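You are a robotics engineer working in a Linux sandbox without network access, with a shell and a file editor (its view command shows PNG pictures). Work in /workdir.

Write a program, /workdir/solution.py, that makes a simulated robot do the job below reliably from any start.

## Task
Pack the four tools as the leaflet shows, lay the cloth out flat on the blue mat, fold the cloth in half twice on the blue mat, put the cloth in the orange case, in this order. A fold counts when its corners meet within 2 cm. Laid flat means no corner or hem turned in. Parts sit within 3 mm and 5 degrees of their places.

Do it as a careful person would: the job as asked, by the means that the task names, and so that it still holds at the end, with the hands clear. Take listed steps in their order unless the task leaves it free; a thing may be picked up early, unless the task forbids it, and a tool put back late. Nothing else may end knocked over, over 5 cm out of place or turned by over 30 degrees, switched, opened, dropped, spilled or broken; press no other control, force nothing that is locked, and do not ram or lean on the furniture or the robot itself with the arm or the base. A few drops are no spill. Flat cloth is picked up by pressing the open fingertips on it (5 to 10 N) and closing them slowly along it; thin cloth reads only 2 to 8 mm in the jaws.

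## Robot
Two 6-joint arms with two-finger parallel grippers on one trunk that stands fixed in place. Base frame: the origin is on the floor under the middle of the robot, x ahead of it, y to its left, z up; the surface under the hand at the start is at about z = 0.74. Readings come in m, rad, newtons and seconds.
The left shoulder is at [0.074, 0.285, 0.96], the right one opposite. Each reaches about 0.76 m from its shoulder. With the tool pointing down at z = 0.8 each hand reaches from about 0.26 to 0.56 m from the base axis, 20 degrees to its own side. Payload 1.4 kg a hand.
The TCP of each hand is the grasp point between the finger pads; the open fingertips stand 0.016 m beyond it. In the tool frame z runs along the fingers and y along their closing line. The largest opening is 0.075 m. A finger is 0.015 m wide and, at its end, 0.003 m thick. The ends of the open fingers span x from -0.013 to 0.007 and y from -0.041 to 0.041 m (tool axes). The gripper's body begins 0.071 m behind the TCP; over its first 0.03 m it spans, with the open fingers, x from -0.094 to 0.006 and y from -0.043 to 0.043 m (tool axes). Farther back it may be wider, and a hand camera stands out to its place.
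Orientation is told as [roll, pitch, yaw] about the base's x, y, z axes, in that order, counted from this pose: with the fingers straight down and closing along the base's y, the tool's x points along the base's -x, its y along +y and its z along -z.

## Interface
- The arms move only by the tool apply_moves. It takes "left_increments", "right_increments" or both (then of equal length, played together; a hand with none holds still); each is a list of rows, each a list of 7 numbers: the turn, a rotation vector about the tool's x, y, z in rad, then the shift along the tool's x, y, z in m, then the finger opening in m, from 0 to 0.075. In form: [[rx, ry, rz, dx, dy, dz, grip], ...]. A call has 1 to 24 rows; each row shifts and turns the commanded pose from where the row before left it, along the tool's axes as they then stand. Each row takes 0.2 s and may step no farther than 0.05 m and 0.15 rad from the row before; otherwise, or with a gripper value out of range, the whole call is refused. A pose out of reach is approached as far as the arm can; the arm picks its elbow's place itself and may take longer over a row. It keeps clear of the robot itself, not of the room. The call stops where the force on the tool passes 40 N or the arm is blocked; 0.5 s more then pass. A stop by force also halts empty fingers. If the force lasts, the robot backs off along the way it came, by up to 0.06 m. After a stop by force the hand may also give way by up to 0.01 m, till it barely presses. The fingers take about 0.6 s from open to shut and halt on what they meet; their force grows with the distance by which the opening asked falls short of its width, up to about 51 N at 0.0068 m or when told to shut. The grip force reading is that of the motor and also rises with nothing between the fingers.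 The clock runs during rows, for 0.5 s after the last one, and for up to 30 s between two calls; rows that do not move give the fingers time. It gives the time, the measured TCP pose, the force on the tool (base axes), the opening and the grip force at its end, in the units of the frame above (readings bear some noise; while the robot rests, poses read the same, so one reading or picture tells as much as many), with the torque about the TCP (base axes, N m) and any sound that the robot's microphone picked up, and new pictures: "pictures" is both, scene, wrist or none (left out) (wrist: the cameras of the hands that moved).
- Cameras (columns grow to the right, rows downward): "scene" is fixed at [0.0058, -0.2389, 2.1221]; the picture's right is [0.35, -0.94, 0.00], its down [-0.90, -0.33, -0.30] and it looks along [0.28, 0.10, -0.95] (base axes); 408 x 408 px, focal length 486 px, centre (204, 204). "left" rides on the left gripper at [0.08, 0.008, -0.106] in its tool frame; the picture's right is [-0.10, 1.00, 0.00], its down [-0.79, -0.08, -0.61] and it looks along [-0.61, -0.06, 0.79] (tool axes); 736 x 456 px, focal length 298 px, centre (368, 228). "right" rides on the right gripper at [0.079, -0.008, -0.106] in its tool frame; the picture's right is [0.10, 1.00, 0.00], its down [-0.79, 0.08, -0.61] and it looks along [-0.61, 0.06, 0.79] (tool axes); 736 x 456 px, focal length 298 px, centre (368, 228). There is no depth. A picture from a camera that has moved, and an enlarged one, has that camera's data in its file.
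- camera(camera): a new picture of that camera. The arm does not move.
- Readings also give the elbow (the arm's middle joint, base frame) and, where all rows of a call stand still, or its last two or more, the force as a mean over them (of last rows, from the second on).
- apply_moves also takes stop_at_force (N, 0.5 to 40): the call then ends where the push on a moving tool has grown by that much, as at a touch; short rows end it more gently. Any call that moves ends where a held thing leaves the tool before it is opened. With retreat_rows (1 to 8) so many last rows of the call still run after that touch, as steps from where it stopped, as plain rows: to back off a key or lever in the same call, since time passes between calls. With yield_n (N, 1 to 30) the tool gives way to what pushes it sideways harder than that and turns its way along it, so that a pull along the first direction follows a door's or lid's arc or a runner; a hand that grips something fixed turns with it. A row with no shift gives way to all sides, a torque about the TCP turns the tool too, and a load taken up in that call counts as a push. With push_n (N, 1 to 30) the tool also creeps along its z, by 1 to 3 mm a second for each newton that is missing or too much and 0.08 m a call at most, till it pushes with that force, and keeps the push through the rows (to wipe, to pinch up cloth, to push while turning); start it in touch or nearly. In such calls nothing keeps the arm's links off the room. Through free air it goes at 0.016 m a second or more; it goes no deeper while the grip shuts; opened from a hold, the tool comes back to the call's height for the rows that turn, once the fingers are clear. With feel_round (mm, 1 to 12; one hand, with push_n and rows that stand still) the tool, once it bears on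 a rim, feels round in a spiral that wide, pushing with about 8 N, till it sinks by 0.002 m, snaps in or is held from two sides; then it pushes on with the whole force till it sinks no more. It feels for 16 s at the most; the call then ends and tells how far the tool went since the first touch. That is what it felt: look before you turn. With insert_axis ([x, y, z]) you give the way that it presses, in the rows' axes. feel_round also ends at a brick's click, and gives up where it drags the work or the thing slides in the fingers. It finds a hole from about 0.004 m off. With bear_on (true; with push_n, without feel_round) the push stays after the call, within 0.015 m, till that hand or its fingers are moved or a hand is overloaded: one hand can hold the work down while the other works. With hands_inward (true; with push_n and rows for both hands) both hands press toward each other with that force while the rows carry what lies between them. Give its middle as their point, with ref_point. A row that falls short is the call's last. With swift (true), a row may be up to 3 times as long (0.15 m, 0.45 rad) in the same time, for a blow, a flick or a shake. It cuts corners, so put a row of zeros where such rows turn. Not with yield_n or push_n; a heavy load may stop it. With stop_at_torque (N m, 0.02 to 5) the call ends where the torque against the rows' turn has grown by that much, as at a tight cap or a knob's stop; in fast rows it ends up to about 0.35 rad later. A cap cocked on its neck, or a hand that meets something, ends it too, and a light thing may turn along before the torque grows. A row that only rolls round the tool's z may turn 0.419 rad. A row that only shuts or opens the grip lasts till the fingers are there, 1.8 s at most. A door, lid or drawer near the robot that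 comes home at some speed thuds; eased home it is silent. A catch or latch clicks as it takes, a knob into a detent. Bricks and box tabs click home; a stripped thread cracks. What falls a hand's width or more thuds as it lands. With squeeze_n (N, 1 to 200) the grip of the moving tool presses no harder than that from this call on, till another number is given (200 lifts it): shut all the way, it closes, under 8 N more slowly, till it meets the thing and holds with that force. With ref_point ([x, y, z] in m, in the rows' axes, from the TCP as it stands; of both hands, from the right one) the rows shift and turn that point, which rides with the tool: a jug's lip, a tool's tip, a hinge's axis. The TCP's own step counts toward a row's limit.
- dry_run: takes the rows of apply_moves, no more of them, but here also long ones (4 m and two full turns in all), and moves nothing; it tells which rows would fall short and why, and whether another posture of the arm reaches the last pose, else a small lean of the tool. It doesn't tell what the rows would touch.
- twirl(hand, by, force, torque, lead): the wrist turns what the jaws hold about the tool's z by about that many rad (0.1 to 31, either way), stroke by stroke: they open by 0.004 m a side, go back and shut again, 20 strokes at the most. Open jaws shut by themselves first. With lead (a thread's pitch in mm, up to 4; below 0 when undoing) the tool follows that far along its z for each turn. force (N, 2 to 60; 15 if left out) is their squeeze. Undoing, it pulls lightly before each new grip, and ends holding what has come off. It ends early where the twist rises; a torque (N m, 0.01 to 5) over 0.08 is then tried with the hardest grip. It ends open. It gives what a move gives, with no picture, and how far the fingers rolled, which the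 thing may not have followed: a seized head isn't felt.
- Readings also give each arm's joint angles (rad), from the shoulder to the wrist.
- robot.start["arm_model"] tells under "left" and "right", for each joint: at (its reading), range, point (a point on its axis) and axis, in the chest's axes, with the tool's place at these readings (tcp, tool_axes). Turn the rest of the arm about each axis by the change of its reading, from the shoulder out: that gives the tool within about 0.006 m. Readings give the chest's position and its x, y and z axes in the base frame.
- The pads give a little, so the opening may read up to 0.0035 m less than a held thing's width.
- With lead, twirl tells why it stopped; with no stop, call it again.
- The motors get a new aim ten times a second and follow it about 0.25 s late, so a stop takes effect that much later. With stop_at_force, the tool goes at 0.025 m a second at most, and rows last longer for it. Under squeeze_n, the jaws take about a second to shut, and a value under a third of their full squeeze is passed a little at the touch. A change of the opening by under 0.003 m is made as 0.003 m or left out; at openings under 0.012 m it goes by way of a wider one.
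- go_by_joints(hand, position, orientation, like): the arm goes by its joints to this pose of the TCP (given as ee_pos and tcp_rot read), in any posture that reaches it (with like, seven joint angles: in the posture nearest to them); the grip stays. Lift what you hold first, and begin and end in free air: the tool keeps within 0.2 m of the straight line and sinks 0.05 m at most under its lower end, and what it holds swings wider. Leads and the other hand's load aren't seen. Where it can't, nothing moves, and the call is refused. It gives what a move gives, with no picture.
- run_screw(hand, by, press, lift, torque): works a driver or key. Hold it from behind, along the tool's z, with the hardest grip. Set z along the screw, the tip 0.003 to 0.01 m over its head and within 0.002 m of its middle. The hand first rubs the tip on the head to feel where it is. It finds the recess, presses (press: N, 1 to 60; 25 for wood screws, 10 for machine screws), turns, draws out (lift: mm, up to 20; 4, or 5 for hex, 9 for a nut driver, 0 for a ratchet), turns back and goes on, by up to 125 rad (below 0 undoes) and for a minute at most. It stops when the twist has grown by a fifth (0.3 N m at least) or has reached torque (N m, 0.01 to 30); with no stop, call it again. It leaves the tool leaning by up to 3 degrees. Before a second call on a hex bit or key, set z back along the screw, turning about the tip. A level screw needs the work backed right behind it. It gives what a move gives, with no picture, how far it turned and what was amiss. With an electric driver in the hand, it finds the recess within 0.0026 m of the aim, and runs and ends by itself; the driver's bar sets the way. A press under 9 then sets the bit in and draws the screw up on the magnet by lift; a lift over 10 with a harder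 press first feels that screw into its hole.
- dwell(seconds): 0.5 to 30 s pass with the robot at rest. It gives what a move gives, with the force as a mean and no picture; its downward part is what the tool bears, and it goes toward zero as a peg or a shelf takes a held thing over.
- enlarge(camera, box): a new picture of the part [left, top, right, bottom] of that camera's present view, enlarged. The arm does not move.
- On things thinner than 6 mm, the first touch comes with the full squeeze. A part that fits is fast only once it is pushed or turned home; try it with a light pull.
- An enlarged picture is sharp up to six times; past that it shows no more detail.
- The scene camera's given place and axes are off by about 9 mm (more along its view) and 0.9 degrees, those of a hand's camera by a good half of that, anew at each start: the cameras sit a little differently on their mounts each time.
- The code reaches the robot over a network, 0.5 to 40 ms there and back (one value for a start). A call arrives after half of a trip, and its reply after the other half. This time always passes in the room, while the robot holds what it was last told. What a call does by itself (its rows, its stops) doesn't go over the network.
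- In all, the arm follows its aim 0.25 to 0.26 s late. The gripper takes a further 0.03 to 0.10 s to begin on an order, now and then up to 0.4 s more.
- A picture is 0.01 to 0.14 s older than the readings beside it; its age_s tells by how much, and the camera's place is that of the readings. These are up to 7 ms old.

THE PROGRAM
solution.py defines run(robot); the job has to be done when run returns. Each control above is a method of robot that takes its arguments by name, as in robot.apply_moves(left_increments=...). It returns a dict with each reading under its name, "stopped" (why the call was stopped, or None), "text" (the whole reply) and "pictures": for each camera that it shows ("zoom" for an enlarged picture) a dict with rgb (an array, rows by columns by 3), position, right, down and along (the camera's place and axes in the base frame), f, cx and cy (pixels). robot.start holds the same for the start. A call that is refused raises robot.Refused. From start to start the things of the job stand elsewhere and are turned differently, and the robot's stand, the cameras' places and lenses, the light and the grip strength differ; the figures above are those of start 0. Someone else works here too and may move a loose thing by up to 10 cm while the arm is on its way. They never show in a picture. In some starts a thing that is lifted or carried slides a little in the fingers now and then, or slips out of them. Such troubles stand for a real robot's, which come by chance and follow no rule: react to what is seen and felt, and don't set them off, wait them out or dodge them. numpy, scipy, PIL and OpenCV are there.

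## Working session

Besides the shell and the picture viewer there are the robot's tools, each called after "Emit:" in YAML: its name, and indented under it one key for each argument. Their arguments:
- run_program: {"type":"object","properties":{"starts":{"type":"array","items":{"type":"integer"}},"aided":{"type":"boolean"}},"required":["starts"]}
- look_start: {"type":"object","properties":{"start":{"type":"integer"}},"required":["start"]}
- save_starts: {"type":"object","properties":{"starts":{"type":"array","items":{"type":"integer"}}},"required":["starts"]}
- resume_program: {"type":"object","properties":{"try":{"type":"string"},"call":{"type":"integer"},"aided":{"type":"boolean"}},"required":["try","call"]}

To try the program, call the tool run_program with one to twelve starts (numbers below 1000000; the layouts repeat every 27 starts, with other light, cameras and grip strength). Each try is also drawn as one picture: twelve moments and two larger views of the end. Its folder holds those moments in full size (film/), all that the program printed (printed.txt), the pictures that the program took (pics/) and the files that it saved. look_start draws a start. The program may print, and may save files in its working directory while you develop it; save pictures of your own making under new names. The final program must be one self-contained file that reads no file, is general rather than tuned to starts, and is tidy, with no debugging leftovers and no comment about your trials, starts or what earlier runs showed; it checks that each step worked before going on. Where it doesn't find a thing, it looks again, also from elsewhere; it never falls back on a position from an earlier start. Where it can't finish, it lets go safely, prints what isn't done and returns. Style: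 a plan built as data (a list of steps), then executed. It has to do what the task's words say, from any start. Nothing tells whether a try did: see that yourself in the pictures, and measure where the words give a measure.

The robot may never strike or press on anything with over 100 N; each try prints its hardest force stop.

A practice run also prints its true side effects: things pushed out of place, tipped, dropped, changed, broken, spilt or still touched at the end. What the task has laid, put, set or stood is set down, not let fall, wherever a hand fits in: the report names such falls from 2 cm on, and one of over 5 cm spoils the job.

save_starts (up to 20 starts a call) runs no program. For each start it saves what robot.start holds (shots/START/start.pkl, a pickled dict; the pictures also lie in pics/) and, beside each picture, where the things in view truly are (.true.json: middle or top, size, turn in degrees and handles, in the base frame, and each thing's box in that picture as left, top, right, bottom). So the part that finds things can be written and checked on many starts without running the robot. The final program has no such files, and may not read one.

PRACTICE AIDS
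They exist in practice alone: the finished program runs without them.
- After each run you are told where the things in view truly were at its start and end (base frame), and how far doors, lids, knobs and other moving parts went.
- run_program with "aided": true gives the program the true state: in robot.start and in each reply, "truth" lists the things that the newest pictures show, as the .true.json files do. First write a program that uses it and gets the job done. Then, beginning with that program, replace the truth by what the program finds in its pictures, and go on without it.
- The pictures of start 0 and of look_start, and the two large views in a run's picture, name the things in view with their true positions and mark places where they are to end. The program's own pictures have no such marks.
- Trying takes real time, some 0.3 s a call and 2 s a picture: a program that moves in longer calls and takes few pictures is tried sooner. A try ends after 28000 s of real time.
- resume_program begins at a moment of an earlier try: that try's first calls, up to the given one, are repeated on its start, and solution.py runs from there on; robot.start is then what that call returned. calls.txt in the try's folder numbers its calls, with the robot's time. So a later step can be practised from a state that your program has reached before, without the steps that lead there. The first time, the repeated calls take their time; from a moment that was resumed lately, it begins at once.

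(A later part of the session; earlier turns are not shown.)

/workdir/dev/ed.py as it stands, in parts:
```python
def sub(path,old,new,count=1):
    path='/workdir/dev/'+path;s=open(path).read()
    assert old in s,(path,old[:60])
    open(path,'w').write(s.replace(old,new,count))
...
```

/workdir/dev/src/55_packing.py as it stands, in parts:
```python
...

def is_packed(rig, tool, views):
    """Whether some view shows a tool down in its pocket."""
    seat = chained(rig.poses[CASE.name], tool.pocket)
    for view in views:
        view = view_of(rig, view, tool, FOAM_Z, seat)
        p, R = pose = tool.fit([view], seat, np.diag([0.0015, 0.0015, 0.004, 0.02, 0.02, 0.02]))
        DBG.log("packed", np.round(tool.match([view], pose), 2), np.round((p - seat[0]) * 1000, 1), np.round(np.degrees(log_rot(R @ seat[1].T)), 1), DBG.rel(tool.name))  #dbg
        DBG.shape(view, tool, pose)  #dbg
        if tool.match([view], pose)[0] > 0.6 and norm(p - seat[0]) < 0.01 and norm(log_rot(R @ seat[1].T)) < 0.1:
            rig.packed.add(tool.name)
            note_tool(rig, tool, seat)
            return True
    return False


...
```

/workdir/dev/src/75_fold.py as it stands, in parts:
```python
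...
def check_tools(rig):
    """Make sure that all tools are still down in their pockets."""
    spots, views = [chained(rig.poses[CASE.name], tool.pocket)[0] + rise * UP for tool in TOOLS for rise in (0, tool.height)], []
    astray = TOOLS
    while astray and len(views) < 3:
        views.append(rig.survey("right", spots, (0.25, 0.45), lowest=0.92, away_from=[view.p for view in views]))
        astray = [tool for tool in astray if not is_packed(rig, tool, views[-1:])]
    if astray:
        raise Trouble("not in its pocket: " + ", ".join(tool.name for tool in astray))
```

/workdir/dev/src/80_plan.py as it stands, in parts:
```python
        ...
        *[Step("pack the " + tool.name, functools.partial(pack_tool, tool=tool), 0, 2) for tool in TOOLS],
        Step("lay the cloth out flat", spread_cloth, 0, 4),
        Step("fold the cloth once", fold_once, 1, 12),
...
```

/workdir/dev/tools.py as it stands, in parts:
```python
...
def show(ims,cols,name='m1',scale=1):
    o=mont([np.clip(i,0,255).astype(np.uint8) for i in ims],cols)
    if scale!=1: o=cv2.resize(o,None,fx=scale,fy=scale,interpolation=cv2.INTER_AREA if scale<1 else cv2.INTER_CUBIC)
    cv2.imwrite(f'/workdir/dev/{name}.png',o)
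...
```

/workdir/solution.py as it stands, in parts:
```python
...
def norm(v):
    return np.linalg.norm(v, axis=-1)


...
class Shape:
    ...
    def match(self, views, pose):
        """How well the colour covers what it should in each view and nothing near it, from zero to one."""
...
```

View /workdir/dev/q1.png

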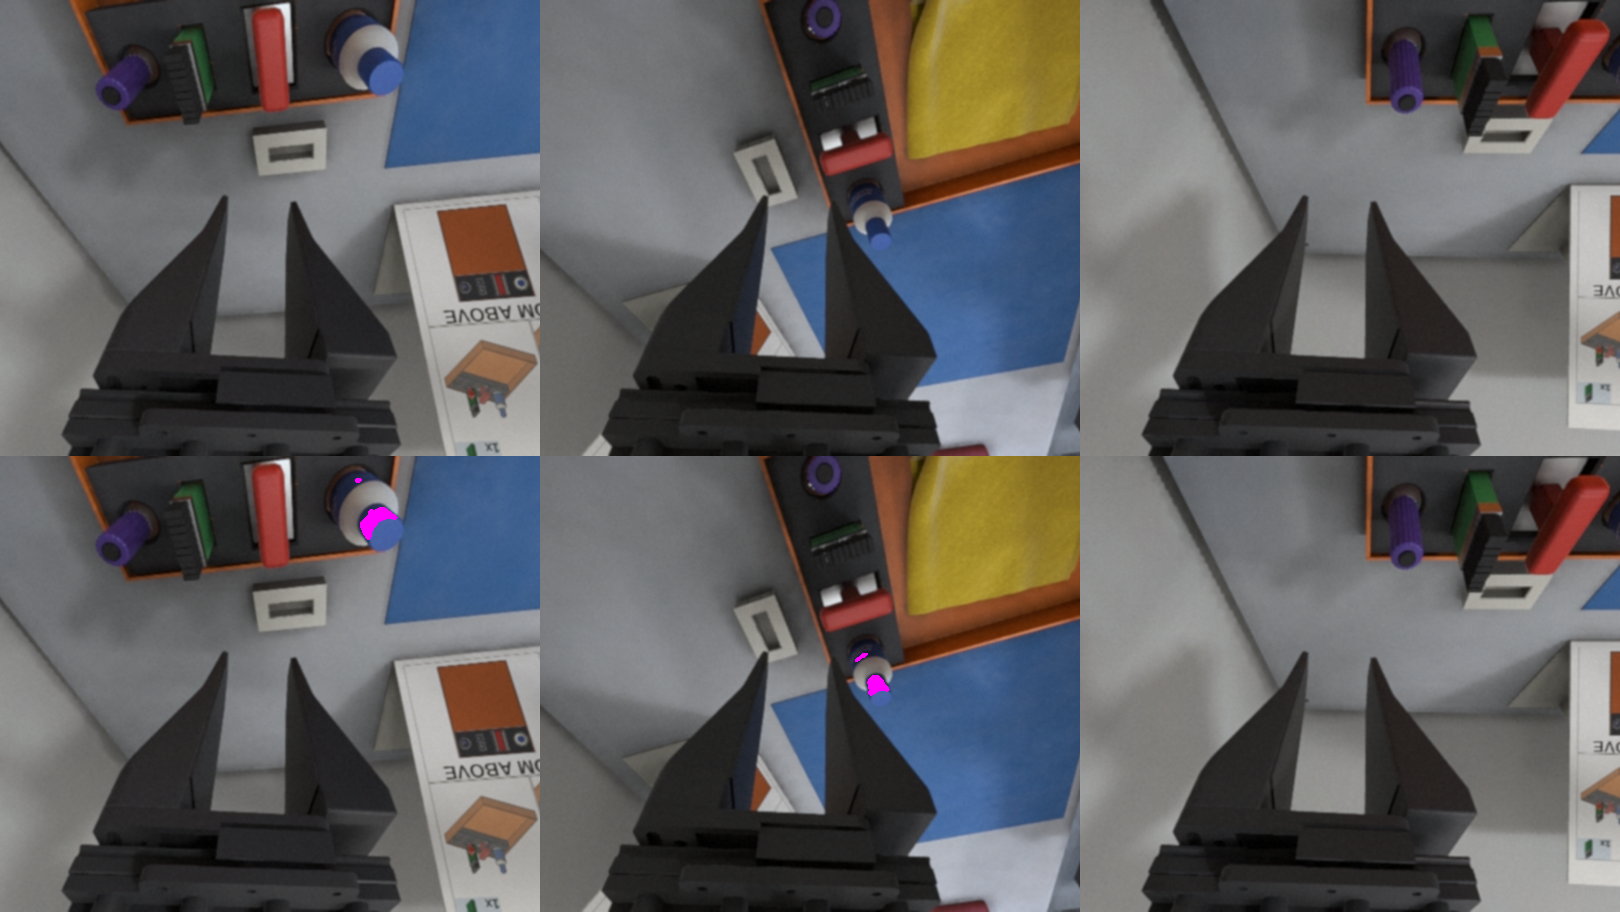

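View /workdir/runs/079_start516/film.png

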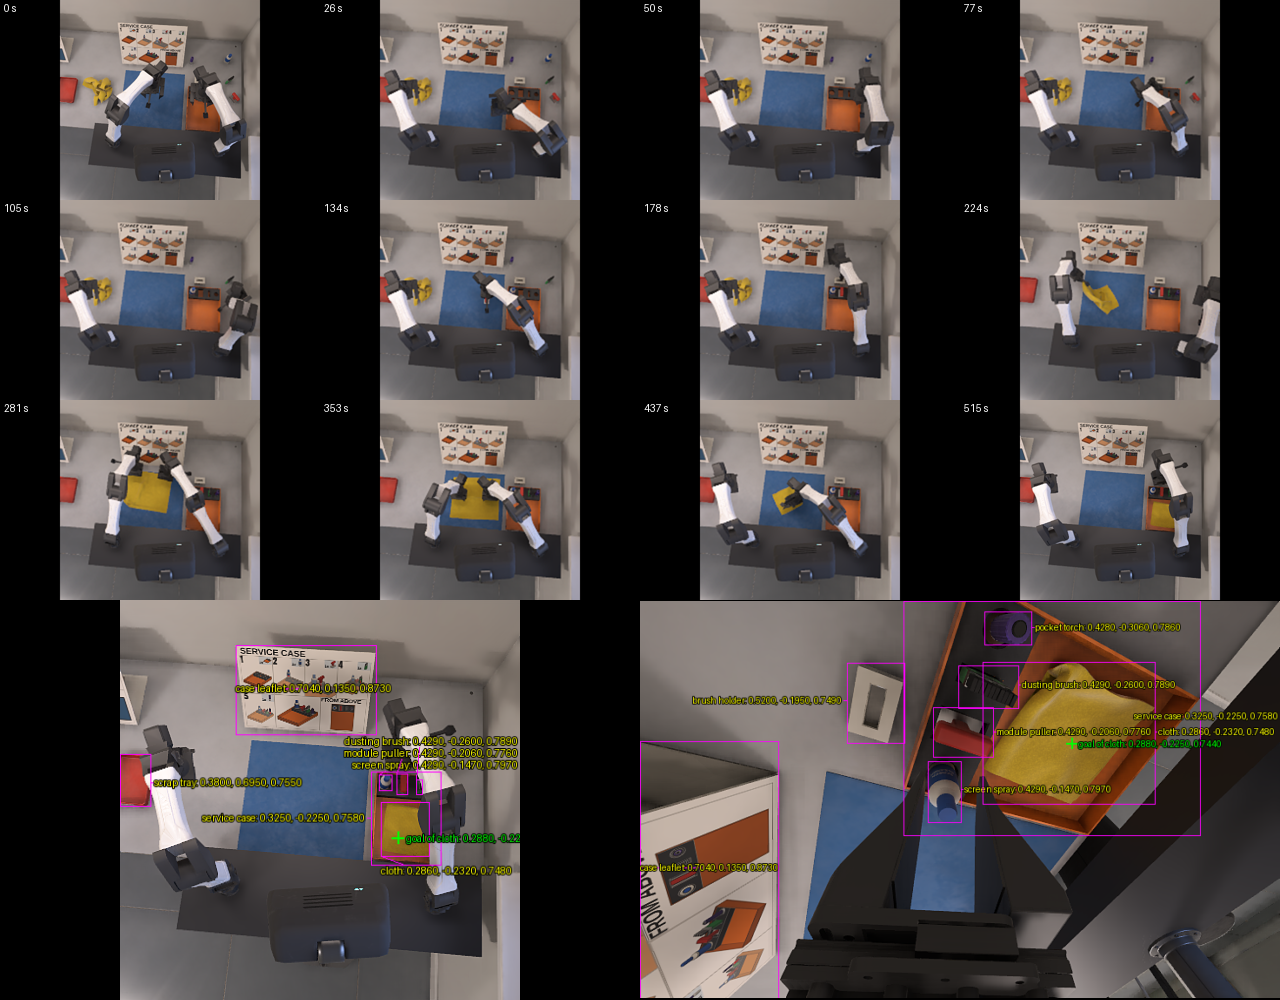

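```bash
cd /workdir/dev; cat > p80.py <<'E'
from ed import *
sub('src/55_packing.py','''def is_packed(rig, tool, views):
    """Whether some view shows a tool down in its pocket."""''','''def is_packed(rig, tool, views, least=0.6):
    """Whether some view shows a tool down in its pocket, with at least some share of its colour."""''')
sub('src/55_packing.py','tool.match([view], pose)[0] > 0.6 and norm(p - seat[0])','tool.match([view], pose)[0] > least and norm(p - seat[0])')
sub('src/75_fold.py','''    """Make sure that all tools are still down in their pockets."""''','''    """Make sure that all tools are still down in their pockets; from above, little of their colour may show."""''')
sub('src/75_fold.py','not is_packed(rig, tool, views[-1:])]','not is_packed(rig, tool, views[-1:], 0.2)]')
sub('src/75_fold.py','"not in its pocket: "','"not seen in its pocket: "')
sub('src/80_plan.py','spread_cloth, 0, 4)','spread_cloth, 0, 8)')
E
python p80.py && python build.py --lib && python build.py --final && python wrap.py && python names.py --unused; diff final_078.py ../solution.py; cp ../solution.py final_080.py; timeout 110 python -u mock.py 0 2>&1 | tail -8 | cut -c1-170; cd ..; cmp solution.py dev/final_080.py && echo same; python -c "import solution as S; print(len(S.PLAN), S.ALLOWANCE)"; grep -nE "DBG|#dbg|open\(|truth|pickle|imwrite|np\.(load|save)" solution.py; grep -n "^import\|^from" solution.py
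```

```text
longest 120 lines 2649 False
1567,1568c1567,1568
< def is_packed(rig, tool, views):
<     """Whether some view shows a tool down in its pocket."""
---
> def is_packed(rig, tool, views, least=0.6):
>     """Whether some view shows a tool down in its pocket, with at least some share of its colour."""
1573c1573
<         if tool.match([view], pose)[0] > 0.6 and norm(p - seat[0]) < 0.01 and norm(log_rot(R @ seat[1].T)) < 0.1:
---
>         if tool.match([view], pose)[0] > least and norm(p - seat[0]) < 0.01 and norm(log_rot(R @ seat[1].T)) < 0.1:
2593c2593
<     """Make sure that all tools are still down in their pockets."""
---
>     """Make sure that all tools are still down in their pockets; from above, little of their colour may show."""
2599c2599
<         astray = [tool for tool in astray if not is_packed(rig, tool, views[-1:])]
---
>         astray = [tool for tool in astray if not is_packed(rig, tool, views[-1:], 0.2)]
2601c2601
<         raise Trouble("not in its pocket: " + ", ".join(tool.name for tool in astray))
---
>         raise Trouble("not seen in its pocket: " + ", ".join(tool.name for tool in astray))
2613c2613
<         Step("lay the cloth out flat", spread_cloth, 0, 4),
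---
>         Step("lay the cloth out flat", spread_cloth, 0, 8),
Could not draw the folded cloth straight: the cloth is not in view.
Could not smooth the folded cloth: the hands have no room at the folded cloth.
same
18 5000
2:import collections
3:import contextlib
4:import copy
5:import functools
6:import itertools
7:import re
9:import cv2
10:import numpy as np
11:from scipy import interpolate, ndimage
12:from scipy.spatial.transform import Rotation
```

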